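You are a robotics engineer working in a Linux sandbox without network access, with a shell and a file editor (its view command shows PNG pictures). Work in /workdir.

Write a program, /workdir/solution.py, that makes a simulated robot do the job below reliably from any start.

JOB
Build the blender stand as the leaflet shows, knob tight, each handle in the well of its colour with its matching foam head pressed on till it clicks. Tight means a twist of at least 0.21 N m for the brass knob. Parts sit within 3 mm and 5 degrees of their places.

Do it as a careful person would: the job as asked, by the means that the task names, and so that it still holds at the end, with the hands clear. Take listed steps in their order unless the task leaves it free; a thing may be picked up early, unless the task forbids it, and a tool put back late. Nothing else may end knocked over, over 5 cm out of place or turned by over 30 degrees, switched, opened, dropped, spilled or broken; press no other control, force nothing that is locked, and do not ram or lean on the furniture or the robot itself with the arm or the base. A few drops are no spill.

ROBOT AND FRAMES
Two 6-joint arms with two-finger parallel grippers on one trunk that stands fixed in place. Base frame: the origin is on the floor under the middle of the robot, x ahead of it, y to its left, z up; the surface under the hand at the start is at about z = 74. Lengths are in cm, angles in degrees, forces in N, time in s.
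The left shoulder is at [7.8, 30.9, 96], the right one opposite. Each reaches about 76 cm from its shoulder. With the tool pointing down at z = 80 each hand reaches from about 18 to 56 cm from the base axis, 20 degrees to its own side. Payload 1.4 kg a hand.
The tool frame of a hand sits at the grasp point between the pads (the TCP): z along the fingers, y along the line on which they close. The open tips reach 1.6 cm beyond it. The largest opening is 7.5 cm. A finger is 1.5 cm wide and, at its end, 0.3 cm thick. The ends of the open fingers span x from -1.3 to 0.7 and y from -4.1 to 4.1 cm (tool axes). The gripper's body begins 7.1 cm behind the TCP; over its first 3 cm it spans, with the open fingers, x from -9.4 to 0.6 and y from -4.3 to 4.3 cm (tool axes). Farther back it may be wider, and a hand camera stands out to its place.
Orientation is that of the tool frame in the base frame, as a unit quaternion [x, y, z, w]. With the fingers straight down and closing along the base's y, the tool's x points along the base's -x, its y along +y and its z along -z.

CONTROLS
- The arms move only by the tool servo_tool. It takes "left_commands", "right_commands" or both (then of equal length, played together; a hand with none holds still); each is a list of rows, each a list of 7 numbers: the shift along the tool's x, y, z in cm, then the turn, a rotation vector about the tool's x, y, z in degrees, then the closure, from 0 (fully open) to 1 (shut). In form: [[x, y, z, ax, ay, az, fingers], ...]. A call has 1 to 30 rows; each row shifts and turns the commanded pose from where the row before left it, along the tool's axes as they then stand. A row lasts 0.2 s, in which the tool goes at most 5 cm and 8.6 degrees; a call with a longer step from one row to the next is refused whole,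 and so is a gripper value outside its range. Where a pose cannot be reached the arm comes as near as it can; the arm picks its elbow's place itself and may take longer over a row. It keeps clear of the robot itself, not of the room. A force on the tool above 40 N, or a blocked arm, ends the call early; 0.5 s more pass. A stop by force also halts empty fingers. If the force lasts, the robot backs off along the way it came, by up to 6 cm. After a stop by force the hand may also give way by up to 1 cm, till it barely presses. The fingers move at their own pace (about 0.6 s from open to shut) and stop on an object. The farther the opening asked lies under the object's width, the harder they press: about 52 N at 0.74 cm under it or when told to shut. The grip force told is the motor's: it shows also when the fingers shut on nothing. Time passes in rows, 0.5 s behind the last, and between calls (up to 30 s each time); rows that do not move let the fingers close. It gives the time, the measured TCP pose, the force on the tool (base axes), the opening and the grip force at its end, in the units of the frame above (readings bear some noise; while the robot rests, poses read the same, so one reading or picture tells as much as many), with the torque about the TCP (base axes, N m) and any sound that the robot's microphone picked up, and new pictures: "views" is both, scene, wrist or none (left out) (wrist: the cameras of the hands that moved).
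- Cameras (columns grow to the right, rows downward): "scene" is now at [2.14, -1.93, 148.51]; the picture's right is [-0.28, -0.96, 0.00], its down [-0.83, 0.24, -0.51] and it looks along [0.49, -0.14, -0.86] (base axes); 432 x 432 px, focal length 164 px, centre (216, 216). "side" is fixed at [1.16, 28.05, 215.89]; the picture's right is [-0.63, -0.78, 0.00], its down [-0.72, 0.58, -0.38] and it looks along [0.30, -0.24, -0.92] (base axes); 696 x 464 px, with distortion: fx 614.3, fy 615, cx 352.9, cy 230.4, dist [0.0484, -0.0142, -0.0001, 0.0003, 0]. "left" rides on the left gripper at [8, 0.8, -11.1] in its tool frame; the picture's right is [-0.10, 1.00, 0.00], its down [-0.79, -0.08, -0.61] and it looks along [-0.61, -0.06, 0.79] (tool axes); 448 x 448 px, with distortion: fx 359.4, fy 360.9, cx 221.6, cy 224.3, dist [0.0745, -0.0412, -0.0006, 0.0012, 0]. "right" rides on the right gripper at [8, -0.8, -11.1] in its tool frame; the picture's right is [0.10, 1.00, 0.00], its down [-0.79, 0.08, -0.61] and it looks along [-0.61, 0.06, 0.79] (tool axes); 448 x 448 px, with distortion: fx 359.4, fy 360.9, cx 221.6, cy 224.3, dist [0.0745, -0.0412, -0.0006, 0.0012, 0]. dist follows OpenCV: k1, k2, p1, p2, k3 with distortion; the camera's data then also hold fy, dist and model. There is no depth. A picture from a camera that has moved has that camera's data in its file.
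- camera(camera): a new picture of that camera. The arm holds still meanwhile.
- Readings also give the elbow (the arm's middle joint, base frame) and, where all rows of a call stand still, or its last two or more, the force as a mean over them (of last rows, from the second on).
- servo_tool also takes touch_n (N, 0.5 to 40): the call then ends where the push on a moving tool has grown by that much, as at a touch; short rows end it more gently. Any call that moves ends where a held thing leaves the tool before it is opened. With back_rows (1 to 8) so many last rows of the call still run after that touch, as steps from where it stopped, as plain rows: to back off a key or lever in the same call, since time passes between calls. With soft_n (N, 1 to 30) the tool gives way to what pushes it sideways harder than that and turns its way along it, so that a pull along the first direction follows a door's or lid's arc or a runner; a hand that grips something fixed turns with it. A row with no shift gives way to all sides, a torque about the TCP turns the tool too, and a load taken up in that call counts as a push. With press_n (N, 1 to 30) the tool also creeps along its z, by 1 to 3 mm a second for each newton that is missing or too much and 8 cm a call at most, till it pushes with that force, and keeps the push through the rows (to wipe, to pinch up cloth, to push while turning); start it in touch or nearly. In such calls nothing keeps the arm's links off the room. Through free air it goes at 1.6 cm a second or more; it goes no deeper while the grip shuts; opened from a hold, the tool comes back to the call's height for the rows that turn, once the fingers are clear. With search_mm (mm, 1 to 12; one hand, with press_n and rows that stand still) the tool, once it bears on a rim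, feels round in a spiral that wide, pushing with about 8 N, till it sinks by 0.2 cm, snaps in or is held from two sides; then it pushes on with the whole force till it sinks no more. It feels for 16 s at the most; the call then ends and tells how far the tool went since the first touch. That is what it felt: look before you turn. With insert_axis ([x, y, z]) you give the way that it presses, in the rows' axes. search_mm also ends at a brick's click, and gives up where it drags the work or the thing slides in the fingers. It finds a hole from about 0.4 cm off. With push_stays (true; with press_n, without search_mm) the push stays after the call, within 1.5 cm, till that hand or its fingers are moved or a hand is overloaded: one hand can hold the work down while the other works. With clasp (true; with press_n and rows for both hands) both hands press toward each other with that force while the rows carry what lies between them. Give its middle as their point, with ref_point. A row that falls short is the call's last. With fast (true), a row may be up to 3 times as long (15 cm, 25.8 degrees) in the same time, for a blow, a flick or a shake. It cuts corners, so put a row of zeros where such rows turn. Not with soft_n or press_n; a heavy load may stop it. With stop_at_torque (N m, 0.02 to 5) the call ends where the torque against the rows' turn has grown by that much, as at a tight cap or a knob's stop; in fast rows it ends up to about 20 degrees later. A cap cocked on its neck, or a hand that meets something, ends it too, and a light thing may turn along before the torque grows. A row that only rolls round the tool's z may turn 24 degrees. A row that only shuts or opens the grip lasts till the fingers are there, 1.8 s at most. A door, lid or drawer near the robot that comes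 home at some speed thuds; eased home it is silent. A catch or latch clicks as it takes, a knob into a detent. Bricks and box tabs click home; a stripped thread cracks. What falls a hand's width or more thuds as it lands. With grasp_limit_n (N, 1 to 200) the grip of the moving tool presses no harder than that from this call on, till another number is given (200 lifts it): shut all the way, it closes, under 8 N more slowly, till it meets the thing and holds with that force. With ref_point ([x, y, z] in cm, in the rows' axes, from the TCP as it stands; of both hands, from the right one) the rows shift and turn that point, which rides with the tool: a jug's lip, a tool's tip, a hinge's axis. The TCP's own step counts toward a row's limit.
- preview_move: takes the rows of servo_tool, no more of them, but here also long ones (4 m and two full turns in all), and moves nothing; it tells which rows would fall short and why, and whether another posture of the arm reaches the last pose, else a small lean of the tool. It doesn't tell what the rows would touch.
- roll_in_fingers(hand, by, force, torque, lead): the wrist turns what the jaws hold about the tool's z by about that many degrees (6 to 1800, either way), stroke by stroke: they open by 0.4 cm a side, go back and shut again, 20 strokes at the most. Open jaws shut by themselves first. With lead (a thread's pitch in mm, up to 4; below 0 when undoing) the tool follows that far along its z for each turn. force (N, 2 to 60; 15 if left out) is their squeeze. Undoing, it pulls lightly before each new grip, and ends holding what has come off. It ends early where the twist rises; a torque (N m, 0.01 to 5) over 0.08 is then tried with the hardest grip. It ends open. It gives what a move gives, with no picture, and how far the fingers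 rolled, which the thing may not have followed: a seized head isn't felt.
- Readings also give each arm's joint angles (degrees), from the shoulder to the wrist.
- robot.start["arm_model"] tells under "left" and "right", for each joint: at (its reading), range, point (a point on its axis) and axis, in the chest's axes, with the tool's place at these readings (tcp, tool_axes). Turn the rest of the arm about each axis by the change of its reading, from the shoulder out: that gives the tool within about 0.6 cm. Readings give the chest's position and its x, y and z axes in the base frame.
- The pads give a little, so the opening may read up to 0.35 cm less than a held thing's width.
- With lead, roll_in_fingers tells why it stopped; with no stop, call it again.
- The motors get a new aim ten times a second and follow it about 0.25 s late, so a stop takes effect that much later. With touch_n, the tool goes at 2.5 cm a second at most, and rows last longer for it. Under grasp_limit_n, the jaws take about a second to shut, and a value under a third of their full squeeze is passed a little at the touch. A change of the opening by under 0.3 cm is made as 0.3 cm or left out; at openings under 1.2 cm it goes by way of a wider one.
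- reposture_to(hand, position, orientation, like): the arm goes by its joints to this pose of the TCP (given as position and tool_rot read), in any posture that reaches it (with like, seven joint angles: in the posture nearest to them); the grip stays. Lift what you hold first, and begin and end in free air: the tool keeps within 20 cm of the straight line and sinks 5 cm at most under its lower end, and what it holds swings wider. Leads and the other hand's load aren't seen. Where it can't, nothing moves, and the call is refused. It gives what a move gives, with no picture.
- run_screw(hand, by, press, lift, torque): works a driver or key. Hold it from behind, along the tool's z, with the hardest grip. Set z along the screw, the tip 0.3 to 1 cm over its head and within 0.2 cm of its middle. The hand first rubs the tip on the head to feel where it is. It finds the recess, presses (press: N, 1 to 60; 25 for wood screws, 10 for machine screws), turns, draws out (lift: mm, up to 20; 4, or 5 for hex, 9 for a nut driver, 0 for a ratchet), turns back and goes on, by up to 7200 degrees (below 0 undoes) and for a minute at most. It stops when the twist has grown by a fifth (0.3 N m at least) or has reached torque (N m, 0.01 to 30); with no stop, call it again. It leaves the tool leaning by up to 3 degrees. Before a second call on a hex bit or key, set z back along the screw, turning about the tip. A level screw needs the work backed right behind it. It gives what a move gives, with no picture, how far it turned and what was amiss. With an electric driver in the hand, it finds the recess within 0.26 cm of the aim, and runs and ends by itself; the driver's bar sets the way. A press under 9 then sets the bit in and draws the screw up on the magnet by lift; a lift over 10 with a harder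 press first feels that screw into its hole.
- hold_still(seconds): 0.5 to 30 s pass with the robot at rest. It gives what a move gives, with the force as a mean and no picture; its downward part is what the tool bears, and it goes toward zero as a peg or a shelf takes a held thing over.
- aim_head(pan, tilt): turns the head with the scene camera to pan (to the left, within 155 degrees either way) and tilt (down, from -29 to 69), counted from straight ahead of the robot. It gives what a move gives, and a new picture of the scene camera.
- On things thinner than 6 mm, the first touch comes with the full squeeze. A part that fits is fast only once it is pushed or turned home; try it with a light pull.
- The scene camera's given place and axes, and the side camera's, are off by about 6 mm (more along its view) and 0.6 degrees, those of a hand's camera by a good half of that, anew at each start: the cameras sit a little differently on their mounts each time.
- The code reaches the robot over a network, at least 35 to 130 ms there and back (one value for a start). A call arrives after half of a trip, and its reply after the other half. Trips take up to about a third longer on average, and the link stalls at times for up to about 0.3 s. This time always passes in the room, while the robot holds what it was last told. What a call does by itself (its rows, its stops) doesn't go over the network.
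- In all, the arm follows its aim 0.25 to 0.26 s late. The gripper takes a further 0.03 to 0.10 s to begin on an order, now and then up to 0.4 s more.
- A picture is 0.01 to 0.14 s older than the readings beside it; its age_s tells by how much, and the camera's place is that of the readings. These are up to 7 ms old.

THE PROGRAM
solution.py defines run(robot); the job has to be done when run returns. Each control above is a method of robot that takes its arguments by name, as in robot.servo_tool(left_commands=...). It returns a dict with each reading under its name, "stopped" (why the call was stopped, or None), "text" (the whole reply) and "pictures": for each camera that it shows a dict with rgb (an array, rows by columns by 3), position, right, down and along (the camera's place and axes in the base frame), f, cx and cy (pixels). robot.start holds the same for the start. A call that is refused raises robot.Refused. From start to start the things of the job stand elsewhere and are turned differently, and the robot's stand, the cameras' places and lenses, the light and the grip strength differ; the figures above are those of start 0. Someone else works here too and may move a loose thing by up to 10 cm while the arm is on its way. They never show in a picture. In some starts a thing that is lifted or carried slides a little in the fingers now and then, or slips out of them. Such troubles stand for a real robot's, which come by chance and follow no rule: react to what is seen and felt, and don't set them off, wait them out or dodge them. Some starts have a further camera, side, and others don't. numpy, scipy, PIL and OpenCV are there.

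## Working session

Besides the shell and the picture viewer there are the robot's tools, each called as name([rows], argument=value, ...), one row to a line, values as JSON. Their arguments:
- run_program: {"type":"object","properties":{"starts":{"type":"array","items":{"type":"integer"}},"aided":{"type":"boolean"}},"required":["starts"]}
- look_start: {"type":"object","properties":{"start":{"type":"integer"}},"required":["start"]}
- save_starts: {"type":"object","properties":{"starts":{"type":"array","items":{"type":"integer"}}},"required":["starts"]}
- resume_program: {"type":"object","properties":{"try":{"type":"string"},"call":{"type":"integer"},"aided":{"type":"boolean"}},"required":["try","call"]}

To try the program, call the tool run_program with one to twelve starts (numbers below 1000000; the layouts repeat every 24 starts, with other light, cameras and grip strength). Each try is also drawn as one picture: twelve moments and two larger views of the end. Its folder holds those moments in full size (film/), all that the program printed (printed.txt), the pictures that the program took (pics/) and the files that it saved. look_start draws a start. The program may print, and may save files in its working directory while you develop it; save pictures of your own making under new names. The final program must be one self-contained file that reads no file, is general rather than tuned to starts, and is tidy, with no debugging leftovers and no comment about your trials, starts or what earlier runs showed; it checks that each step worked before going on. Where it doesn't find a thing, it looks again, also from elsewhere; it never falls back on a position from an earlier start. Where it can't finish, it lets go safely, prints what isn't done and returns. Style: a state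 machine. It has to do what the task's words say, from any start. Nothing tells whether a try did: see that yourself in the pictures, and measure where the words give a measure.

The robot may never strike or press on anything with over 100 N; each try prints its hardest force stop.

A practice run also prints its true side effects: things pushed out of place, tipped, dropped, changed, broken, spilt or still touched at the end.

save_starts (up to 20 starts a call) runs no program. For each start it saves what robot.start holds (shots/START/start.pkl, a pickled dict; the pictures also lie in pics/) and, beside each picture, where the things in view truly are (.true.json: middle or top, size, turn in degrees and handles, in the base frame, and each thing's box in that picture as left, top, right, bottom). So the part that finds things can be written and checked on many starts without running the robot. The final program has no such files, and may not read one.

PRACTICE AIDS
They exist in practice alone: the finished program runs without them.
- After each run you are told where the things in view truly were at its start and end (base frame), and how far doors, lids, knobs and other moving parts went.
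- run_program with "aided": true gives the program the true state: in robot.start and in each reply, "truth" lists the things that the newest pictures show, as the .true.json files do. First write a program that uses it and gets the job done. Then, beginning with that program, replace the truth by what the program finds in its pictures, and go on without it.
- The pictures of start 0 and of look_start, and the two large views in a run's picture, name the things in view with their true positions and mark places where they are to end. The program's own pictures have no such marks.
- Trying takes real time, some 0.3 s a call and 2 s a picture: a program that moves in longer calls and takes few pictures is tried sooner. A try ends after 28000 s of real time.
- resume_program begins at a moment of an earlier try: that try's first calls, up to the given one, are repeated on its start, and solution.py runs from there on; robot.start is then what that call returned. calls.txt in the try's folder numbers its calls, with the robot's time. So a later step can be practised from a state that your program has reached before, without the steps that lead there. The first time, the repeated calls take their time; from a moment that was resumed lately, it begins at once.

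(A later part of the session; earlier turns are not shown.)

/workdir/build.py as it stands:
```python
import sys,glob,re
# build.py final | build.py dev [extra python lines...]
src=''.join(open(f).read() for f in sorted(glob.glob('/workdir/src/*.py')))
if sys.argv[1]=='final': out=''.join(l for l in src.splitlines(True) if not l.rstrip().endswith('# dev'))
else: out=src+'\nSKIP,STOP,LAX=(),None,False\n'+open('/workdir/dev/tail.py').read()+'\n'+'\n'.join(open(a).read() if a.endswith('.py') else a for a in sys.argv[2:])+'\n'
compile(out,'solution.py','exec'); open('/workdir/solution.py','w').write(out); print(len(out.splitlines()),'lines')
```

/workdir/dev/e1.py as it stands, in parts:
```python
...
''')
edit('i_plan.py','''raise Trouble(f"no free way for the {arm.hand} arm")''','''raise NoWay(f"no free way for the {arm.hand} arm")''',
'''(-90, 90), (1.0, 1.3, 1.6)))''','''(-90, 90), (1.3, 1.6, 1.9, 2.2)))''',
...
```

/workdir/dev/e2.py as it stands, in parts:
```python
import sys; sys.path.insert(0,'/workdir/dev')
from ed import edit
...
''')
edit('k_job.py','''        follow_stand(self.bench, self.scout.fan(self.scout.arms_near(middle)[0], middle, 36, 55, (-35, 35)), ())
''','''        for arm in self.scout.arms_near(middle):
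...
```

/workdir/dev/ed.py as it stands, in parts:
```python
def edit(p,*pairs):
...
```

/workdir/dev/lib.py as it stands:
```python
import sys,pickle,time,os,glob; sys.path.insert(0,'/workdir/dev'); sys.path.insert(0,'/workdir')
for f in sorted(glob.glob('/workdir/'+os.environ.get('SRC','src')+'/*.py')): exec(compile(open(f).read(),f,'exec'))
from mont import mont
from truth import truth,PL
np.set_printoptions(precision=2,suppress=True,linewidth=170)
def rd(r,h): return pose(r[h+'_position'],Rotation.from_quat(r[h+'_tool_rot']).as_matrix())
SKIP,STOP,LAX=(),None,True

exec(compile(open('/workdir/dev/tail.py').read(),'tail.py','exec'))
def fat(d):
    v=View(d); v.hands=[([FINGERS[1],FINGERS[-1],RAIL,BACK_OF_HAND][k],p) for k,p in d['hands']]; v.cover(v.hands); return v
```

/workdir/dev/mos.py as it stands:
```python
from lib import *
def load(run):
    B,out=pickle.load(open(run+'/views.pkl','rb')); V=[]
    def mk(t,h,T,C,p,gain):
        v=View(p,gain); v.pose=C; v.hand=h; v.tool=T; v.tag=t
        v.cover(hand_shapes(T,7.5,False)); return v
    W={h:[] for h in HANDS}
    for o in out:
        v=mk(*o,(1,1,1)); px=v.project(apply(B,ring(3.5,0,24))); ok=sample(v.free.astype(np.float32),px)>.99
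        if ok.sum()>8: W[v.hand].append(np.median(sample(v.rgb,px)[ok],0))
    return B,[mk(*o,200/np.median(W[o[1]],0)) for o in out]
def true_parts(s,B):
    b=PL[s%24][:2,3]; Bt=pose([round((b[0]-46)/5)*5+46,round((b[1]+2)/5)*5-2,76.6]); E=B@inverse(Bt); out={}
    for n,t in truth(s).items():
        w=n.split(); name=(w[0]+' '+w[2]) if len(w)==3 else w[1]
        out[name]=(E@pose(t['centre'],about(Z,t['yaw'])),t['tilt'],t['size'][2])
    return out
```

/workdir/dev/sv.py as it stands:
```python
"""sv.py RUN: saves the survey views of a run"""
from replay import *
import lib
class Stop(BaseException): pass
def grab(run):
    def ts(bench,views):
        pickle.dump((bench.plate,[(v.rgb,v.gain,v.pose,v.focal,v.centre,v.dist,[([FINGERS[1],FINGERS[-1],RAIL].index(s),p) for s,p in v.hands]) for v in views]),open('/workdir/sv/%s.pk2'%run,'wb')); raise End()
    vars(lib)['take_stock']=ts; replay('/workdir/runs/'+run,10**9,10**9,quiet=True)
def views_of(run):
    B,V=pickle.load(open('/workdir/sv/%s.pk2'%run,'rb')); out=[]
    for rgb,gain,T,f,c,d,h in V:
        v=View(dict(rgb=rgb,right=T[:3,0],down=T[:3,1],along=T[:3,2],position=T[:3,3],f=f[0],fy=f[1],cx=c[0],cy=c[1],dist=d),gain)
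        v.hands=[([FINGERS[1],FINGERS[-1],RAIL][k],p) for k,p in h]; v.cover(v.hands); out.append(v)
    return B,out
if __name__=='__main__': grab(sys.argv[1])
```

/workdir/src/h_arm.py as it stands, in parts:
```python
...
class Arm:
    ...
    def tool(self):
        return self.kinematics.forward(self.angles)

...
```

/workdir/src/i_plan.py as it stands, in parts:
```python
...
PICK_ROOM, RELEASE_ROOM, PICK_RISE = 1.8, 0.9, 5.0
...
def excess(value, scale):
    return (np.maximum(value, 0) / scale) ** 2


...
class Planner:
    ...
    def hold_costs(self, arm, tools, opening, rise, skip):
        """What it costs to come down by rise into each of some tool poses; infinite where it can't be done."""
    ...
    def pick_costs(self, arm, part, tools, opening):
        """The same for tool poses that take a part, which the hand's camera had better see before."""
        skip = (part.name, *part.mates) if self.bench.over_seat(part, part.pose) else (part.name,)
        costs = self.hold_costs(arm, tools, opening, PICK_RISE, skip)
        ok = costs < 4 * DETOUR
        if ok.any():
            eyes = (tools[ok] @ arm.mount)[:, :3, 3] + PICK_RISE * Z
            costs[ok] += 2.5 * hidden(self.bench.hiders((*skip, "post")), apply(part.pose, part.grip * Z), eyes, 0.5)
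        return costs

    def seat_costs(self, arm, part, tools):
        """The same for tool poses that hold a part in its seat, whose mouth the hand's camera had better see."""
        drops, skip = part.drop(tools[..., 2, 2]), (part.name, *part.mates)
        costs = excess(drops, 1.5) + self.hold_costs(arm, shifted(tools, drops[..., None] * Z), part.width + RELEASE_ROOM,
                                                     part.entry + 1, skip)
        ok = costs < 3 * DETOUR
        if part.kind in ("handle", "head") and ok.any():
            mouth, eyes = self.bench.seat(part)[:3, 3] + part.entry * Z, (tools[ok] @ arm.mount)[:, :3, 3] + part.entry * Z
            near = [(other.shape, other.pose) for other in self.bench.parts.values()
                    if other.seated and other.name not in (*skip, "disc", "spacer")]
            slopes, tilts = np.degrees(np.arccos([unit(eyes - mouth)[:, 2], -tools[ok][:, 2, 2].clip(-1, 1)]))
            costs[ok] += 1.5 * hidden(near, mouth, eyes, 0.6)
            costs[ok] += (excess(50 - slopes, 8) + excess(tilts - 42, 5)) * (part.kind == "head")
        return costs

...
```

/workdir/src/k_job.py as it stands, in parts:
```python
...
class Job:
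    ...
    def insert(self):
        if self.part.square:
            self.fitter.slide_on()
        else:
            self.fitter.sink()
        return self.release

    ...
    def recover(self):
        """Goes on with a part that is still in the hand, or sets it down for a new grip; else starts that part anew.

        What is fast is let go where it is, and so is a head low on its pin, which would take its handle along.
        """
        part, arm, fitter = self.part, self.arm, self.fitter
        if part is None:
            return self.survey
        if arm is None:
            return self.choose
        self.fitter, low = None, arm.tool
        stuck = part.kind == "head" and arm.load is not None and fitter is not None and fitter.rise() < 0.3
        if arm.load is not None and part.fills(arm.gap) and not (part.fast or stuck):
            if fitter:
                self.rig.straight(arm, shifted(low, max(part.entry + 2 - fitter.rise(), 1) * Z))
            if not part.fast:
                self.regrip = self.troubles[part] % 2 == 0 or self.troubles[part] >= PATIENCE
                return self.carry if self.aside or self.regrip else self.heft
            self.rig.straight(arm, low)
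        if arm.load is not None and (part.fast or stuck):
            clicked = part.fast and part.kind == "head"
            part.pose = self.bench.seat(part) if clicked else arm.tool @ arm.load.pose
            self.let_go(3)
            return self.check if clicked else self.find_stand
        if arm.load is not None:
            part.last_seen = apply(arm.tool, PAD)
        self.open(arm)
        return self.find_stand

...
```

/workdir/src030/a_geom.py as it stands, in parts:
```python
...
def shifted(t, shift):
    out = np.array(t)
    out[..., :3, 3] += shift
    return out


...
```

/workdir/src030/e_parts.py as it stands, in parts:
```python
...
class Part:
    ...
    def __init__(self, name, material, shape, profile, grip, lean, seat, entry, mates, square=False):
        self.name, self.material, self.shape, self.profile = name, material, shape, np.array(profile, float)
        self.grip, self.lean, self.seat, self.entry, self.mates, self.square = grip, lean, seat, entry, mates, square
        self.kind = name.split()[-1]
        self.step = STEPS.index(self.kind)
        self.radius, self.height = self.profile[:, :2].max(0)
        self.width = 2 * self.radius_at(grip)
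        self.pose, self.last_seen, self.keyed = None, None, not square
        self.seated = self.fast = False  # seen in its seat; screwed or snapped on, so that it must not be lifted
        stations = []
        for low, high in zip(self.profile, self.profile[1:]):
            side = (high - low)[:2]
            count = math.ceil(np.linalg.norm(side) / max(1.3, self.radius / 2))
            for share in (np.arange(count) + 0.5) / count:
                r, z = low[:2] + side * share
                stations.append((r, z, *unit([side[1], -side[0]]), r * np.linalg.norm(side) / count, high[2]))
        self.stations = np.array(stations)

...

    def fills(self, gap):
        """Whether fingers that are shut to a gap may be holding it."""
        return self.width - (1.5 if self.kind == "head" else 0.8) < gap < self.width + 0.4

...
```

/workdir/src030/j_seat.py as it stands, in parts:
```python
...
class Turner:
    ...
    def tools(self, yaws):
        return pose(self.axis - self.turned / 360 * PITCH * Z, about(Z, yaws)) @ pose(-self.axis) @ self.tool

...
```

run_program(starts=[304,16,64,88,311,303])

```text
start 304: the program ran to its end; ended at 198 s after 108 calls; force stops 0; side effects: none; picture: runs/031_start304/film.png
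truly, at the start (base frame, cm): thick spacer middle [40.3, 24.5, 76.5], turned -46.0 degrees; holed disc middle [68.0, -20.4, 76.0], turned -80.0 degrees; slim sleeve middle [73.1, 23.3, 76.8], turned -176.0 degrees; red blender handle middle [75.0, 32.3, 78.2], turned 166.0 degrees; orange blender handle middle [41.6, 12.4, 79.0], turned 102.0 degrees; yellow blender handle middle [62.6, 21.5, 79.0], turned 26.0 degrees; green blender handle middle [45.2, 1.7, 79.0], turned 69.0 degrees; teal blender handle middle [70.3, 32.1, 79.0], turned 117.0 degrees; blue blender handle middle [44.2, 17.5, 79.0], turned 171.0 degrees; purple blender handle middle [50.8, 31.4, 79.0], turned 7.0 degrees; pink blender handle middle [59.9, 36.0, 79.0], turned 155.0 degrees; brass knob middle [68.0, 23.0, 75.8], turned -90.0 degrees; red foam head middle [40.4, 2.1, 75.9], turned 81.0 degrees; orange foam head middle [73.9, -4.0, 75.9], turned 92.0 degrees; yellow foam head middle [51.7, -5.4, 75.9], turned -126.0 degrees; green foam head middle [50.1, -11.6, 75.9], turned -38.0 degrees
truly, at the end (base frame, cm): thick spacer middle [40.3, 24.5, 76.5], turned -46.0 degrees; holed disc middle [68.0, -20.4, 76.0], turned -80.0 degrees; slim sleeve middle [73.1, 23.3, 76.8], turned -176.0 degrees; red blender handle middle [75.0, 32.3, 78.2], turned 166.0 degrees; orange blender handle middle [41.6, 12.4, 79.0], turned 102.0 degrees; yellow blender handle middle [62.6, 21.5, 79.0], turned 26.0 degrees; green blender handle middle [45.2, 1.7, 79.0], turned 69.0 degrees; teal blender handle middle [70.3, 32.1, 79.0], turned 117.0 degrees; blue blender handle middle [44.2, 17.5, 79.0], turned 171.0 degrees; purple blender handle middle [50.8, 31.4, 79.0], turned 7.0 degrees; pink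 blender handle middle [59.9, 36.0, 79.0], turned 155.0 degrees; brass knob middle [68.0, 23.0, 75.8], turned -90.0 degrees; red foam head middle [40.4, 2.1, 75.9], turned 81.0 degrees; orange foam head middle [43.2, -11.9, 75.9], turned 100.0 degrees; yellow foam head middle [51.7, -5.4, 75.9], turned -126.0 degrees; green foam head middle [50.1, -11.6, 75.9], turned -38.0 degrees

start 16: the program ran to its end; ended at 192 s after 107 calls; force stops 0; side effects: none; picture: runs/031_start16/film.png
truly, at the start (base frame, cm): thick spacer middle [40.3, 24.5, 76.5], turned -46.0 degrees; holed disc middle [68.0, -20.4, 76.0], turned -80.0 degrees; slim sleeve middle [73.1, 23.3, 76.8], turned -176.0 degrees; red blender handle middle [75.0, 32.3, 78.2], turned 166.0 degrees; orange blender handle middle [41.6, 12.4, 79.0], turned 102.0 degrees; yellow blender handle middle [62.6, 21.5, 79.0], turned 26.0 degrees; green blender handle middle [45.2, 1.7, 79.0], turned 69.0 degrees; teal blender handle middle [70.3, 32.1, 79.0], turned 117.0 degrees; blue blender handle middle [44.2, 17.5, 79.0], turned 171.0 degrees; purple blender handle middle [50.8, 31.4, 79.0], turned 7.0 degrees; pink blender handle middle [59.9, 36.0, 79.0], turned 155.0 degrees; brass knob middle [68.0, 23.0, 75.8], turned -90.0 degrees; red foam head middle [40.4, 2.1, 75.9], turned 81.0 degrees; orange foam head middle [73.9, -4.0, 75.9], turned 92.0 degrees; yellow foam head middle [51.7, -5.4, 75.9], turned -126.0 degrees; green foam head middle [50.1, -11.6, 75.9], turned -38.0 degrees
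truly, at the end (base frame, cm): thick spacer middle [40.3, 24.5, 76.5], turned -46.0 degrees; holed disc middle [68.0, -20.4, 76.0], turned -80.0 degrees; slim sleeve middle [73.1, 23.3, 76.8], turned -176.0 degrees; red blender handle middle [75.0, 32.3, 78.2], turned 166.0 degrees; orange blender handle middle [41.6, 12.4, 79.0], turned 102.0 degrees; yellow blender handle middle [62.6, 21.5, 79.0], turned 26.0 degrees; green blender handle middle [45.2, 1.7, 79.0], turned 69.0 degrees; teal blender handle middle [70.3, 32.1, 79.0], turned 117.0 degrees; blue blender handle middle [44.2, 17.5, 79.0], turned 171.0 degrees; purple blender handle middle [50.8, 31.4, 79.0], turned 7.0 degrees; pink blender handle middle [59.9, 36.0, 79.0], turned 155.0 degrees; brass knob middle [68.0, 23.0, 75.8], turned -90.0 degrees; red foam head middle [40.4, 2.1, 75.9], turned 81.0 degrees; orange foam head middle [43.1, -12.0, 75.9], turned 99.0 degrees; yellow foam head middle [51.7, -5.4, 75.9], turned -126.0 degrees; green foam head middle [50.1, -11.6, 75.9], turned -38.0 degrees

start 64: the program ran to its end; ended at 198 s after 107 calls; force stops 0; side effects: none; picture: runs/031_start64/film.png
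truly, at the start (base frame, cm): thick spacer middle [40.3, 24.5, 76.5], turned -46.0 degrees; holed disc middle [68.0, -20.4, 76.0], turned -80.0 degrees; slim sleeve middle [73.1, 23.3, 76.8], turned -176.0 degrees; red blender handle middle [75.0, 32.3, 78.2], turned 166.0 degrees; orange blender handle middle [41.6, 12.4, 79.0], turned 102.0 degrees; yellow blender handle middle [62.6, 21.5, 79.0], turned 26.0 degrees; green blender handle middle [45.2, 1.7, 79.0], turned 69.0 degrees; teal blender handle middle [70.3, 32.1, 79.0], turned 117.0 degrees; blue blender handle middle [44.2, 17.5, 79.0], turned 171.0 degrees; purple blender handle middle [50.8, 31.4, 79.0], turned 7.0 degrees; pink blender handle middle [59.9, 36.0, 79.0], turned 155.0 degrees; brass knob middle [68.0, 23.0, 75.8], turned -90.0 degrees; red foam head middle [40.4, 2.1, 75.9], turned 81.0 degrees; orange foam head middle [73.9, -4.0, 75.9], turned 92.0 degrees; yellow foam head middle [51.7, -5.4, 75.9], turned -126.0 degrees; green foam head middle [50.1, -11.6, 75.9], turned -38.0 degrees
truly, at the end (base frame, cm): thick spacer middle [40.3, 24.5, 76.5], turned -46.0 degrees; holed disc middle [68.0, -20.4, 76.0], turned -80.0 degrees; slim sleeve middle [73.1, 23.3, 76.8], turned -176.0 degrees; red blender handle middle [75.0, 32.3, 78.2], turned 166.0 degrees; orange blender handle middle [41.6, 12.4, 79.0], turned 102.0 degrees; yellow blender handle middle [62.6, 21.5, 79.0], turned 26.0 degrees; green blender handle middle [45.2, 1.7, 79.0], turned 69.0 degrees; teal blender handle middle [70.3, 32.1, 79.0], turned 117.0 degrees; blue blender handle middle [44.2, 17.5, 79.0], turned 171.0 degrees; purple blender handle middle [50.8, 31.4, 79.0], turned 7.0 degrees; pink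 blender handle middle [59.9, 36.0, 79.0], turned 155.0 degrees; brass knob middle [68.0, 23.0, 75.8], turned -90.0 degrees; red foam head middle [40.4, 2.1, 75.9], turned 81.0 degrees; orange foam head middle [43.1, -12.0, 75.9], turned 98.0 degrees; yellow foam head middle [51.7, -5.4, 75.9], turned -126.0 degrees; green foam head middle [50.1, -11.6, 75.9], turned -38.0 degrees

start 88: the program ran to its end; ended at 194 s after 107 calls; force stops 0; side effects: none; picture: runs/031_start88/film.png
truly, at the start (base frame, cm): thick spacer middle [40.3, 24.5, 76.5], turned -46.0 degrees; holed disc middle [68.0, -20.4, 76.0], turned -80.0 degrees; slim sleeve middle [73.1, 23.3, 76.8], turned -176.0 degrees; red blender handle middle [75.0, 32.3, 78.2], turned 166.0 degrees; orange blender handle middle [41.6, 12.4, 79.0], turned 102.0 degrees; yellow blender handle middle [62.6, 21.5, 79.0], turned 26.0 degrees; green blender handle middle [45.2, 1.7, 79.0], turned 69.0 degrees; teal blender handle middle [70.3, 32.1, 79.0], turned 117.0 degrees; blue blender handle middle [44.2, 17.5, 79.0], turned 171.0 degrees; purple blender handle middle [50.8, 31.4, 79.0], turned 7.0 degrees; pink blender handle middle [59.9, 36.0, 79.0], turned 155.0 degrees; brass knob middle [68.0, 23.0, 75.8], turned -90.0 degrees; red foam head middle [40.4, 2.1, 75.9], turned 81.0 degrees; orange foam head middle [73.9, -4.0, 75.9], turned 92.0 degrees; yellow foam head middle [51.7, -5.4, 75.9], turned -126.0 degrees; green foam head middle [50.1, -11.6, 75.9], turned -38.0 degrees
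truly, at the end (base frame, cm): thick spacer middle [40.3, 24.5, 76.5], turned -46.0 degrees; holed disc middle [68.0, -20.4, 76.0], turned -80.0 degrees; slim sleeve middle [73.1, 23.3, 76.8], turned -176.0 degrees; red blender handle middle [75.0, 32.3, 78.2], turned 166.0 degrees; orange blender handle middle [41.6, 12.4, 79.0], turned 102.0 degrees; yellow blender handle middle [62.6, 21.5, 79.0], turned 26.0 degrees; green blender handle middle [45.2, 1.7, 79.0], turned 69.0 degrees; teal blender handle middle [70.3, 32.1, 79.0], turned 117.0 degrees; blue blender handle middle [44.2, 17.5, 79.0], turned 171.0 degrees; purple blender handle middle [50.8, 31.4, 79.0], turned 7.0 degrees; pink blender handle middle [59.9, 36.0, 79.0], turned 155.0 degrees; brass knob middle [68.0, 23.0, 75.8], turned -90.0 degrees; red foam head middle [40.4, 2.1, 75.9], turned 81.0 degrees; orange foam head middle [43.2, -10.8, 75.9], turned 102.0 degrees; yellow foam head middle [51.7, -5.4, 75.9], turned -126.0 degrees; green foam head middle [50.1, -11.6, 75.9], turned -38.0 degrees

start 311: the program ran to its end; ended at 182 s after 93 calls; force stops 0; side effects: none; picture: runs/031_start311/film.png
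truly, at the start (base frame, cm): thick spacer middle [51.1, 10.1, 76.5], turned 49.0 degrees; holed disc middle [49.5, -30.5, 76.0], turned -90.0 degrees; slim sleeve middle [58.2, 11.0, 76.8], turned -168.0 degrees; red blender handle middle [27.7, -4.0, 79.0], turned 0.0 degrees; orange blender handle middle [25.2, 16.1, 79.0], turned -110.0 degrees; yellow blender handle middle [31.6, 0.7, 79.0], turned 30.0 degrees; green blender handle middle [59.9, 1.2, 78.2], turned 177.0 degrees; teal blender handle middle [25.9, 1.1, 79.0], turned 177.0 degrees; blue blender handle middle [42.2, 7.5, 79.0], turned -5.0 degrees; purple blender handle middle [25.7, 9.9, 79.0], turned 42.0 degrees; pink blender handle middle [44.2, 18.7, 79.0], turned 156.0 degrees; brass knob middle [36.7, 8.2, 75.8], turned -63.0 degrees; red foam head middle [34.3, -40.9, 75.9], turned 156.0 degrees; orange foam head middle [27.9, -12.3, 75.9], turned -56.0 degrees; yellow foam head middle [34.2, -20.1, 75.9], turned -75.0 degrees; green foam head middle [29.0, -25.5, 75.9], turned -90.0 degrees
truly, at the end (base frame, cm): thick spacer middle [51.1, 10.1, 76.5], turned 49.0 degrees; holed disc middle [49.5, -30.5, 76.0], turned -90.0 degrees; slim sleeve middle [58.2, 11.0, 76.8], turned -168.0 degrees; red blender handle middle [27.7, -4.0, 79.0], turned 0.0 degrees; orange blender handle middle [25.2, 16.1, 79.0], turned -110.0 degrees; yellow blender handle middle [31.6, 0.7, 79.0], turned 30.0 degrees; green blender handle middle [59.9, 1.2, 78.2], turned 177.0 degrees; teal blender handle middle [25.9, 1.1, 79.0], turned 177.0 degrees; blue blender handle middle [42.2, 7.5, 79.0], turned -5.0 degrees; purple blender handle middle [25.7, 9.9, 79.0], turned 42.0 degrees; pink blender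 handle middle [44.2, 18.7, 79.0], turned 156.0 degrees; brass knob middle [36.7, 8.2, 75.8], turned -63.0 degrees; red foam head middle [34.3, -40.9, 75.9], turned 156.0 degrees; orange foam head middle [27.9, -12.3, 75.9], turned -56.0 degrees; yellow foam head middle [34.2, -20.1, 75.9], turned -75.0 degrees; green foam head middle [29.0, -25.5, 75.9], turned -90.0 degrees

start 303: the program ran to its end; ended at 978 s after 504 calls; force stops 0; side effects: none; picture: runs/031_start303/film.png
truly, at the start (base frame, cm): thick spacer middle [56.2, 20.6, 76.5], turned 174.0 degrees; holed disc middle [59.5, -25.5, 76.0], turned -90.0 degrees; slim sleeve middle [68.3, 13.2, 76.8], turned -84.0 degrees; red blender handle middle [68.3, 27.2, 79.0], turned 166.0 degrees; orange blender handle middle [36.5, 30.5, 79.0], turned 120.0 degrees; yellow blender handle middle [45.5, 13.7, 79.0], turned 125.0 degrees; green blender handle middle [35.9, 24.5, 79.0], turned 149.0 degrees; teal blender handle middle [59.1, 27.3, 79.0], turned 136.0 degrees; blue blender handle middle [58.2, 11.1, 79.0], turned -147.0 degrees; purple blender handle middle [57.1, 15.9, 79.0], turned 139.0 degrees; pink blender handle middle [35.5, 9.8, 79.0], turned -35.0 degrees; brass knob middle [63.0, 13.0, 75.8], turned -90.0 degrees; red foam head middle [46.1, -18.6, 75.9], turned -177.0 degrees; orange foam head middle [46.3, -23.8, 75.9], turned 64.0 degrees; yellow foam head middle [42.7, -9.7, 75.9], turned -75.0 degrees; green foam head middle [37.0, -1.6, 75.9], turned 9.0 degrees
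truly, at the end (base frame, cm): thick spacer middle [55.6, -2.2, 78.3], turned 178.0 degrees; holed disc middle [55.7, -2.2, 81.2], turned -92.0 degrees; slim sleeve middle [55.6, -2.2, 84.4], turned -92.0 degrees; red blender handle middle [68.3, 27.2, 79.0], turned 166.0 degrees; orange blender handle middle [36.5, 30.5, 79.0], turned 120.0 degrees; yellow blender handle middle [45.5, 13.7, 79.0], turned 125.0 degrees; green blender handle middle [35.9, 24.5, 79.0], turned 149.0 degrees; teal blender handle middle [59.1, 27.3, 79.0], turned 136.0 degrees; blue blender handle middle [45.3, 23.6, 79.0], turned -116.0 degrees; purple blender handle middle [57.1, 15.9, 79.0], turned 138.0 degrees; pink blender handle middle [35.5, 9.8, 79.0], turned -35.0 degrees; brass knob middle [55.6, -2.2, 87.4], turned -121.0 degrees; red foam head middle [46.1, -18.6, 75.9], turned -177.0 degrees; orange foam head middle [46.3, -23.8, 75.9], turned 64.0 degrees; yellow foam head middle [42.7, -9.7, 75.9], turned -75.0 degrees; green foam head middle [37.0, -1.6, 75.9], turned 9.0 degrees
```

```bash
cd /workdir; for s in 304 16 64 88; do echo == $s; grep -E "inspect|rake|pick|PRINT|grasp:" runs/031_start$s/log.txt | cut -c1-170; done; echo == 311; grep -E -A30 "INJECTED" runs/031_start311/log.txt | cut -c1-200; echo == 303; grep -E -A22 "INJECTED" runs/031_start303/log.txt | cut -c1-200;  grep -E "PRINT|wring|turner" runs/031_start303/log.txt | cut -c1-200
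```

```text
== 304
  58 inspect orange head [73.29 -3.09 74.83] slope 0.00 yaw -0.00 share 0.88 103 like 0.92 [0.00 0.00 0.00] [1.80 1.80 1.80]
  58 pick right cost 11.59 angles [19.86 84.29 39.52 -3.57 6.98 94.05] tilt 60.00
  66   rake -0.30 miss [-0.12 -0.06 -0.05] F [-12.86 -4.76 4.72]
  67   rake 0.00 miss [-0.01 0.02 0.02] F [6.03 2.14 -0.75]
  68   rake 0.30 miss [0.00 0.01 -0.17] F [11.30 3.89 -3.63]
  69   rake 0.60 miss [0.13 0.03 0.14] F [12.99 5.17 -4.55]
  70   rake 0.90 miss [0.31 -0.00 0.40] F [12.46 5.25 -4.44]
  71   raked [-3.76 -1.53 0.54] F [10.30 3.50 -4.60]
  83 inspect orange head [69.82 -4.64 74.86] slope 0.00 yaw 0.00 share 0.83 107 like 0.94 [0.00 0.00 0.00] [1.76 1.76 1.77]
  83 pick right cost 11.29 angles [21.98 77.94 40.12 11.95 1.52 1.28] tilt 50.00
  93 grasp: miss [0.01 0.02 0.08 -0.01 0.15 -0.01] gap 2.58 of 2.79 force [-10.50 -3.71 3.38] moved [-0.00 0.02 0.12 -0.02 -0.13 0.19] sag [-0.06 0.68 -1.37 0.75 0.10 -0.
== 16
  58 inspect orange head [73.49 -3.25 74.81] slope 0.00 yaw -0.00 share 0.82 96 like 0.91 [0.00 0.00 0.00] [1.73 1.71 1.72]
  58 pick right cost 11.88 angles [19.68 84.97 38.16 -2.88 6.98 94.05] tilt 60.00
  66   rake -0.30 miss [0.01 0.01 0.15] F [-5.25 -2.25 3.91]
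  67   rake 0.00 miss [-0.07 -0.04 -0.26] F [11.64 3.72 -4.05]
  68   rake 0.30 miss [0.00 -0.01 -0.11] F [13.18 4.54 -4.88]
  69   rake 0.60 miss [0.13 0.04 0.15] F [12.76 4.85 -4.81]
  70   rake 0.90 miss [0.28 0.10 0.39] F [11.90 3.85 -3.97]
  71   raked [-3.79 -1.52 0.61] F [9.70 3.90 -4.80]
  83 inspect orange head [69.99 -4.78 74.87] slope 0.00 yaw -0.00 share 0.78 101 like 0.94 [0.00 0.00 0.00] [1.72 1.72 1.72]
  83 pick right cost 11.50 angles [21.79 78.43 39.09 12.49 1.37 1.15] tilt 50.00
  92 grasp: miss [-0.21 -0.05 -0.07 -0.09 -0.53 -0.14] gap 2.60 of 2.79 force [-12.20 -4.83 3.61] moved [-0.07 0.00 0.04 0.02 -0.20 0.08] sag [-0.00 0.20 -0.39 0.06 0.04 
== 64
  58 inspect orange head [73.29 -3.48 75.01] slope 0.00 yaw 0.00 share 0.88 105 like 0.93 [0.00 0.00 0.00] [1.80 1.80 1.81]
  58 pick right cost 11.27 angles [19.57 83.38 41.03 -4.16 6.97 94.05] tilt 60.00
  66   rake -0.30 miss [0.04 0.03 -0.01] F [-9.98 -3.99 3.81]
  67   rake 0.00 miss [-0.13 -0.03 -0.43] F [12.09 4.37 -4.52]
  68   rake 0.30 miss [-0.01 0.02 -0.15] F [10.93 3.60 -4.96]
  69   rake 0.60 miss [0.13 0.04 0.12] F [10.80 4.44 -4.57]
  70   rake 0.90 miss [0.31 0.05 0.39] F [12.35 5.07 -4.42]
  71   raked [-3.78 -1.51 0.53] F [8.70 4.20 -4.60]
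  83 inspect orange head [69.77 -4.86 75.05] slope 0.00 yaw 0.00 share 0.83 107 like 0.93 [0.00 0.00 0.00] [1.76 1.73 1.76]
  83 pick right cost 10.71 angles [21.80 77.11 41.38 11.52 1.37 1.15] tilt 50.00
  92 grasp: miss [-0.04 -0.07 0.02 0.07 0.13 -0.06] gap 2.59 of 2.79 force [-12.50 -5.37 3.57] moved [-0.10 0.01 0.00 0.05 -0.10 -0.01] sag [0.06 0.26 -0.36 -0.09 0.03 -0
== 88
  58 inspect orange head [73.39 -3.23 74.87] slope 0.00 yaw 0.00 share 0.88 103 like 0.94 [0.00 0.00 0.00] [1.82 1.82 1.82]
  58 pick right cost 11.66 angles [19.78 83.77 42.92 -8.96 7.19 93.77] tilt 62.50
  66   rake -0.30 miss [0.12 -0.04 0.09] F [-11.11 -3.45 4.90]
  67   rake 0.00 miss [0.09 -0.08 -0.14] F [9.40 3.66 -2.88]
  68   rake 0.30 miss [0.10 -0.04 -0.08] F [13.06 4.52 -5.41]
  69   rake 0.60 miss [0.13 -0.01 0.18] F [12.68 4.70 -5.31]
  70   rake 0.90 miss [0.30 0.01 0.44] F [11.92 4.56 -4.50]
  71   raked [-3.88 -1.65 0.49] F [6.80 4.00 -3.30]
  83 inspect orange head [70.86 -4.50 74.98] slope 0.00 yaw 0.00 share 0.86 106 like 0.94 [0.00 0.00 0.00] [1.79 1.80 1.79]
  83 pick right cost 12.71 angles [21.77 77.03 45.30 2.68 1.45 1.02] tilt 55.00
  92 grasp: miss [0.23 -0.05 0.28 0.10 -0.38 -0.09] gap 2.59 of 2.79 force [-13.19 -5.63 11.88] moved [0.01 -0.02 0.00 0.09 0.00 0.07] sag [-0.07 0.05 0.08 -0.41 0.12 -0.
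== 311
  54 INJECTED ghost; was [25.54 15.43 74.89]
  59 inspect orange handle [20.99 24.83 74.05] slope 0.00 yaw -0.00 share 0.07 8 like 0.00 [83.53 79.72 0.00 48.06 102.30 2.01] [-0.10 -0.09 0.07 -0.06 -0.08 -0.01]
  88 seek 0.50 [25.47 15.49 74.95] 0.00
  93 inspect orange handle [25.50 15.58 74.94] slope 0.00 yaw -0.00 share 0.86 83 like 0.58 [0.00 0.00 0.00 45.54 86.19 0.00] [1.44 1.43 1.44 0.95 0.75 1.43]
  93 located [25.50 15.58 74.94]
  93 cpu 34.54 sim 182.10
== 303
 343 INJECTED stand shift [-2.43 0.93 0.00]
 349 PRINT Trouble: the fingers missed the knob.
 349 -- recover knob
 351 -- find_stand knob
 355   stand sought 0.17 122 [4.45 3.53] [[0.93 689 [1.79 -1.71 0.01 0.00 0.00 -22.58]] [0.93 689 [1.78 -1.71 0.01 0.00 0.00 -22.57]]]
 355   stand moved [1.79 -1.71 0.00 0.00 0.00 -22.58] 0.93 689
 355 -- choose knob
 355 -- locate knob
 359 inspect knob [54.77 -3.30 86.85] slope 0.41 yaw 0.00 share 0.85 150 like 0.94 [0.41 48.40 3.85] [1.79 0.80 0.93]
 359 -- plan knob
 359 -- approach knob
 359 pick right cost 0.08 angles [28.56 43.20 69.95 32.25 -0.74 -1.24] tilt 34.60
 362 hover [-0.27 0.10 0.05] share 0.88 92
 362 -- descend knob
 366 -- grasp knob
 368 grasp: miss [-0.04 0.02 -0.19 0.16 -0.05 0.16] gap 2.92 of 2.96 force [-3.37 -1.60 0.73] moved [0.01 -0.06 0.05 0.23 0.00 0.11] sag [0.02 -0.18 -0.06 -0.01 -0.11 0.16]
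 368 -- align knob
 368 observer -62.98 [-25.59 14.77 5.21]
 370   sight: change [0.21 0.08 -0.05 0.39 -1.14 -0.00] share 0.94 91 at [-0.15 -0.07 0.45 0.12 -0.21 -0.04] [0.10 0.10]
 371   sight: change [-0.00 0.00 -0.00 -0.02 -0.04 0.00] share 0.94 91 at [-0.15 -0.07 0.45 0.09 -0.25 -0.03] [0.10 0.10]
 371 -- screw_on knob
 372   turner 50.00 -55.00
 375   stroke 54.89 False twist 0.17 F [-5.53 -4.87 7.43] miss [0.31 0.04 0.48 0.09 0.34 -0.06] gap 2.89
 296   turner 55.00 -50.00
 349 PRINT Trouble: the fingers missed the knob.
 372   turner 50.00 -55.00
 500   wring [0 -0.10 0.08 0.08 0.15 0.15 0.10 0.15 0.17 0.19 0.22 0.22 0.19 0.20 0.26 0.27 0.31 0.35 0.28 0.36 0.36] drag 0.17 F [0.50 -2.17 19.52] turned 11.23 miss [0.39 0.31 0.15 -1.20 0.92 -1.69]
```

```bash
cd /workdir/dev; cat > e3.py <<'E'
import sys; sys.path.insert(0,'/workdir/dev')
from ed import edit
edit('e_parts.py','''        self.seated = self.fast = False  # seen in its seat; screwed or snapped on, so that it must not be lifted
''','''        self.seated = self.fast = False  # seen in its seat; screwed or snapped on, so that it must not be lifted
        self.setbacks = []  # the poses of the tool in which it gave trouble
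''',
'''    def fills(self, gap):''','''    def shun(self, tools):
        """What some tool poses cost for being like those in which it gave trouble."""
        return sum(1.5 * (np.linalg.norm(tools[..., :2, 3] - tool[:2, 3], axis=-1) < 2)
                   * ((tools[..., :3, :3] * tool[:3, :3]).sum((-2, -1)) > 2.8) for tool in self.setbacks)

    def fills(self, gap):''')
edit('i_plan.py','''        costs = self.hold_costs(arm, tools, opening, PICK_RISE, skip)
''','''        costs = self.hold_costs(arm, tools, opening, PICK_RISE, skip) + part.shun(tools)
''',
'''        costs = excess(drops, 1.5) + self.hold_costs(arm, shifted(tools, drops[..., None] * Z), part.width + RELEASE_ROOM,
                                                     part.entry + 1, skip)
''','''        costs = excess(drops, 1.5) + part.shun(tools) + self.hold_costs(
            arm, shifted(tools, drops[..., None] * Z), part.width + RELEASE_ROOM, part.entry + 1, skip)
''')
edit('k_job.py','''        self.fitter, low = None, arm.tool
''','''        self.fitter, low = None, arm.tool
        part.setbacks.append(low)
''')
E
python3 e3.py; sed -n 1,200p mock.py | head -120
```

```text
# kinematic mock: exercises the motion/state code with perfect vision
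import mos, lib
from mos import *
import random
G=lib.__dict__
s=int(sys.argv[1]); random.seed(s); FAIL=float(sys.argv[2]) if len(sys.argv)>2 else 0
start=pickle.load(open('/workdir/shots/%d/start.pkl'%s,'rb'))
class Robot:
    class Refused(Exception): pass
    def __init__(s):
        s.start=start; s.kin={h:Kinematics(h,start['arm_model'][h]) for h in HANDS}
        s.cmd={h:rd(start,h) for h in HANDS}; s.gap={h:7.5 for h in HANDS}; s.t=0; s.job=None; s.tq=0; s.n=0; s.miss=0
    def reply(s,views=False,stopped=None,text=''):
        r={'stopped':stopped,'text':text,'t':s.t,'pictures':{}}
        for h in HANDS:
            T=s.cmd[h].copy(); F=np.array([0,0,1.5]); j=s.job; tq=0
            if j and j.fitter and j.arm.hand==h and j.arm.load:
                z=(T@j.arm.load.pose)[2,3]-j.fitter.place[2,3]
                floor=0.6-min(s.tq,2150)/3600 if j.part.kind=='knob' else 0.3 if j.part.kind=='head' and not getattr(j.part,'snapped',0) else 0
                if s.miss and np.linalg.norm((T@j.arm.load.pose)[:2,3]-j.fitter.place[:2,3])<1: floor=j.part.entry
                if z<floor:
                    T[2,3]+=floor-z; F[2]+=17*(floor-z)
                    if j.part.kind=='head' and F[2]>11 and floor<0.4 and floor>0: j.part.snapped=1; r['text']+=' sound: snap'
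                if z>j.part.entry+0.6: s.miss=random.random()<FAIL
                if j.part.kind=='knob' and s.tq>2100: tq=0.5
            q,m=s.kin[h].solve(T)
            if m<-2.2: r['text']+=' out of reach'
            a=np.zeros(7); a[[0,1,3,4,5,6]]=q*s.kin[h].sign+[0,0,0,0,90,0]
            r.update({h+'_joint angles':a,h+'_position':T[:3,3],h+'_tool_rot':Rotation.from_matrix(T[:3,:3]).as_quat(),h+'_finger_gap':s.gap[h],h+'_wrist_force':F,h+'_ft_torque':[0,0,0.08+tq]})
            if views: r['pictures'][h]=start['pictures'][h]
        return r
    def aim_head(s,**k): r=s.reply(); r['pictures']['scene']=start['pictures']['scene']; return r
    def reposture_to(s,hand,position,orientation,like): s.cmd[hand]=pose(position,Rotation.from_quat(orientation).as_matrix()); return s.reply()
    def servo_tool(s,views=None,stop_at_torque=None,**k):
        s.n+=1; stopped=None
        for h in HANDS:
            rows=k.get(h+'_commands')
            if not rows: continue
            assert len(rows)<=30
            for row in rows:
                assert np.linalg.norm(row[:3])<=5 and np.linalg.norm(row[3:6])<=8.6 and 0<=row[6]<=1
                old=s.cmd[h]; s.cmd[h]=nudged(old,np.array(row[:6])); s.t+=0.2
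                s.gap[h]=7.5*(1-row[6]) if row[6]<1 else s.job.part.width-0.1
                if row[6]==1 and s.job.part.kind=='knob' and s.job.fitter and s.job.fitter.rise()<2:
                    s.tq-=turn_of(s.cmd[h][:3,:3]@old[:3,:3].T)[2]
                    if stop_at_torque and s.tq>2102: stopped='torque'; break
        s.t+=0.6
        return s.reply(views,stopped)
b0=PL[s][:2,3]; B=pose([round((b0[0]-46)/5)*5+46,round((b0[1]+2)/5)*5-2,76.6])
def take_stock(b,views):
    b.clutter=[]; b.mat=np.array([[-21.5,-34],[12.8,34]]); b.leaflet=B@pose([16.5,0,-2.6],about(Y,30))
    for n,(T,tilt,h) in true_parts(s,B).items():
        if n not in b.parts: continue
        p=b.parts[n]; R_=T[:3,:3]@about(Y,tilt if tilt>35 else 0); p.pose=pose(T[:3,3]-R_[:,2]*p.height/2,R_)
    for p in b.parts.values():
        if p.pose is None: p.pose=pose(Planner(rob.job.rig,b).free_spots(p)[0])
def fit(sights,shape,start,pivot,sigma,spans=0,slack=0.05,guess=0):
    assert len(np.ones(len(sights))*slack)==len(sights)
    return Fit(start,1.0,200,np.eye(6)*1e-4)
G.update(take_stock=take_stock,fit=fit,spot_plate=lambda *a:(B,8),sight_plate=lambda *a:(1,1),calibrate=lambda *a:B,
  likeness=lambda v,p,f,a:np.ones(len(f)),keyed=lambda bench_,p,pl,v:pl,bore_seen=lambda *a:True,
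  polish=lambda b,v,p,f,a,s:(1,f,a),search_at=lambda b,v,p,seed,sl:(1,p.pose[:3,3],p.pose[:3,2]) if p.pose is not None else (1,seed,Z))
Arm.push=lambda a,f,q: np.linalg.solve(a.kinematics.slopes(q,PAD)[1],[0,0,-f/17,0,0,0])
DEV['file']=open('/tmp/mock%d.txt'%s,'w')
rob=Robot(); job=Job(rob); rob.job=job
G['print']=lambda *a,**k: __builtins__.print(*a,**k) if k else (log('PRINT',*a),__builtins__.print(*a))
t0=time.time(); job.run(); __builtins__.print('sim',rob.t,'calls',rob.n,'cpu',time.time()-t0)
if len(sys.argv)>3: exec(open(sys.argv[3]).read())
```

```bash
cd /workdir/dev; (OMP_NUM_THREADS=1 python3 mock.py 7 0.8 2>&1 | tail -8) & (OMP_NUM_THREADS=1 python3 mock.py 18 0.85 2>&1 | tail -22); wait; grep -E "PRINT|pick|put" /tmp/mock18.txt | cut -c1-150 | sed -n 1,40p
```

```text
Trouble: the disc doesn't go into its place.
Trouble: the disc doesn't go into its place.
Trouble: the disc doesn't go into its place.
Trouble: the disc doesn't go into its place.
Trouble: the disc doesn't go into its place.
Trouble: the disc doesn't go into its place.
Not done: disc, sleeve, knob, teal handle, blue handle, purple handle, pink handle, red handle, orange handle, yellow handle, green handle, teal head, blue head, purple head, pink head, red head, orange head, yellow head, green head.
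sim 1025.6000000000688 calls 703 cpu 17.3423855304718
Trouble: the spacer doesn't go into its place.
Trouble: the spacer doesn't go into its place.
Trouble: the spacer doesn't go into its place.
Trouble: the spacer doesn't go into its place.
Trouble: the spacer doesn't go into its place.
Trouble: the spacer doesn't go into its place.
Not done: spacer, disc, sleeve, knob, teal handle, blue handle, purple handle, pink handle, red handle, orange handle, yellow handle, green handle, teal head, blue head, purple head, pink head, red head, orange head, yellow head, green head.
sim 741.6000000000261 calls 506 cpu 18.277260780334473
   0 pick left cost 3.71 angles [-26.58 49.77 79.88 54.14 -29.78 -97.59] tilt 30.00
   0 put True [46.00 -2.00 76.60] slope 0.00 angles [-40.61 45.00 86.39 20.36 -10.06 -18.09] tilt 29.85
   0 PRINT Trouble: the spacer doesn't go into its place.
   0 put True [46.00 -2.00 76.60] slope 0.00 angles [-40.61 45.00 86.39 20.36 -10.06 -18.09] tilt 29.85
   0 PRINT Trouble: the spacer doesn't go into its place.
   0 put False [36.40 -13.60 74.80] slope 0.00 angles [-55.11 50.02 81.86 18.27 -0.02 -0.12] tilt 29.85
   0 pick right cost 0.40 angles [27.84 -4.90 137.50 7.45 -1.31 -1.72] tilt 39.97
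   0 put True [46.00 -2.00 76.60] slope 0.00 angles [35.98 34.97 110.16 -5.05 3.87 4.61] tilt 40.08
   0 PRINT Trouble: the spacer doesn't go into its place.
   0 put False [36.40 -13.60 74.80] slope 0.00 angles [27.84 16.77 148.29 -25.12 -1.39 -1.65] tilt 40.08
   0 pick left cost 0.56 angles [-55.85 37.13 80.10 27.94 -3.44 -4.74] tilt 34.98
   0 put True [46.00 -2.00 76.60] slope 0.00 angles [-37.02 41.49 95.39 8.82 7.43 10.85] tilt 35.01
   0 PRINT Trouble: the spacer doesn't go into its place.
   0 put False [36.40 -13.60 74.80] slope 0.00 angles [-55.16 46.89 90.30 7.80 -0.15 -0.09] tilt 35.01
   0 pick right cost 0.92 angles [20.79 -2.09 133.84 13.48 -21.10 -27.57] tilt 39.97
   0 put True [46.00 -2.00 76.60] slope 0.00 angles [31.21 35.98 107.76 -1.33 -14.94 -18.58] tilt 40.04
   0 PRINT Trouble: the spacer doesn't go into its place.
   0 put False [36.40 -13.60 74.80] slope 0.00 angles [27.87 16.78 148.24 -25.04 -1.34 -1.66] tilt 40.04
   0 pick left cost 1.56 angles [-51.17 40.13 74.35 35.31 18.52 28.83] tilt 34.97
   0 put True [46.00 -2.00 76.60] slope 0.00 angles [-32.85 47.29 82.87 26.56 26.91 46.47] tilt 35.00
   0 PRINT Trouble: the spacer doesn't go into its place.
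   0 put False [36.40 -13.60 74.80] slope 0.00 angles [-55.14 46.88 90.28 7.83 -0.09 -0.10] tilt 35.00
   0 PRINT Not done: spacer, disc, sleeve, knob, teal handle, blue handle, purple handle, pink handle, red handle, orange handle, yellow handle, green
```

```bash
cd /workdir/dev; cat t67.py; ls ../sv/*.pk2 | wc -l; R=$(ls ../sv/*.pk2 | xargs -n1 basename | sed 's/.pk2//' | grep -E "^(022|023|029)"); A=$(echo "$R" | awk 'NR%2'); B=$(echo "$R" | awk 'NR%2==0'); (OMP_NUM_THREADS=1 python3 t67.py $A > /tmp/a.txt 2>&1) & (OMP_NUM_THREADS=1 python3 t67.py $B > /tmp/b.txt 2>&1); wait; cat /tmp/a.txt /tmp/b.txt | cut -c1-220
```

```text
"""take_stock on saved survey views against the log"""
from sv import *
import lib,re
for run in sys.argv[1:]:
    B,V=views_of(run); logs=[]; vars(lib)['log']=lambda *a: logs.append(a); t0=time.time()
    bench=Bench(B); take_stock(bench,V); new={a[1]:a for a in logs if a[0]=='found'}; out=[]
    for l in open('/workdir/runs/'+run+'/log.txt'):
        m=re.match(r' *\d+ found (.*) (\d\.\d\d) \[(.*)\] (.*)',l)
        if m and (m[1] not in new or np.linalg.norm(np.array(m[3].split(),float)-new[m[1]][3])>1): out.append('\n   DIFF %s -> %s'%(l.strip(),new.get(m[1])))
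    pickle.dump({k:v for k,v in vars(bench).items() if k not in('parts','racks')}|{'racks':[p for _,p in bench.racks],'poses':{n:p.pose for n,p in bench.parts.items()}},open('/workdir/sv/%s.bench'%run,'wb'))
    print(run,len(new),'%.0fs'%(time.time()-t0),[(n,round(a[2],2)) for n,a in new.items() if a[2]<0.5],''.join(out),flush=True)
49
022_start77 20 20s [('orange handle', np.float64(0.32))] 
022_start79 20 15s [] 
022_start81 20 16s [] 
022_start87 20 13s [('orange handle', np.float64(0.49)), ('knob', np.float64(0.37))] 
022_start91 20 13s [] 
022_start93 20 17s [] 
023_start100 20 13s [] 
023_start107 20 11s [] 
023_start114 20 15s [('orange handle', np.float64(0.48))] 
023_start82 20 10s [] 
023_start88 20 12s [('red handle', np.float64(0.47))] 
023_start97 20 12s [] 
029_start110 20 22s [] 
   DIFF 54 found teal handle 0.36 [53.80 49.28 78.38] 0.00 -> ('found', 'teal handle', np.float64(0.5830057687678593), array([66.42,  8.89, 78.22]), 0.0)
029_start272 20 13s [('orange handle', np.float64(0.5))] 
022_start78 20 12s [] 
022_start80 20 13s [] 
022_start85 20 18s [] 
022_start90 20 16s [] 
   DIFF 54 found sleeve 0.57 [57.84 17.57 76.17] 86.50 -> ('found', 'sleeve', np.float64(0.5599377706137997), array([57.47, 15.62, 76.65]), 0.0)
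022_start92 20 15s [] 
022_start95 20 18s [] 
   DIFF 54 found orange handle 0.55 [21.87 24.70 75.30] 93.20 -> ('found', 'orange handle', np.float64(0.5250436175730946), array([25.64, 14.93, 78.98]), 26.941588254582733)
023_start104 20 13s [('orange handle', np.float64(0.49))] 
023_start109 20 16s [('orange handle', np.float64(0.48))] 
023_start118 20 19s [('orange handle', np.float64(0.45))] 
023_start86 20 20s [] 
023_start96 20 10s [] 
023_start98 20 11s [] 
029_start258 20 17s [] 
```

```bash
cd /workdir; (cd dev; OMP_NUM_THREADS=1 python3 mock.py 3 2>&1 | tail -2); rm -rf src032; cp -r src src032; python3 build.py final; cp solution.py final032.py; grep -nE "log\(|show\(|# dev|SKIP|STOP\b|traceback|open\(" solution.py; python3 -c "import solution; print(solution.run)"; awk 'length>130' solution.py | wc -l
```

```text
The stand is built.
sim 1803.8000000001375 calls 1124 cpu 29.570672273635864
2588 lines
872:                odd += region * ramp(abs(np.log((value + 50) / (usual + 50.0))), 0.05, 0.25)
974:        step = np.log((sample(value, view.project(rim - gap * outward)) + 0.08) / (sample(value, outside) + 0.08))
2487:        self.open(self.arm)
2538:        self.open(arm)
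2577:    def open(self, arm):
<function run at 0x7fa4cc419940>
0
```

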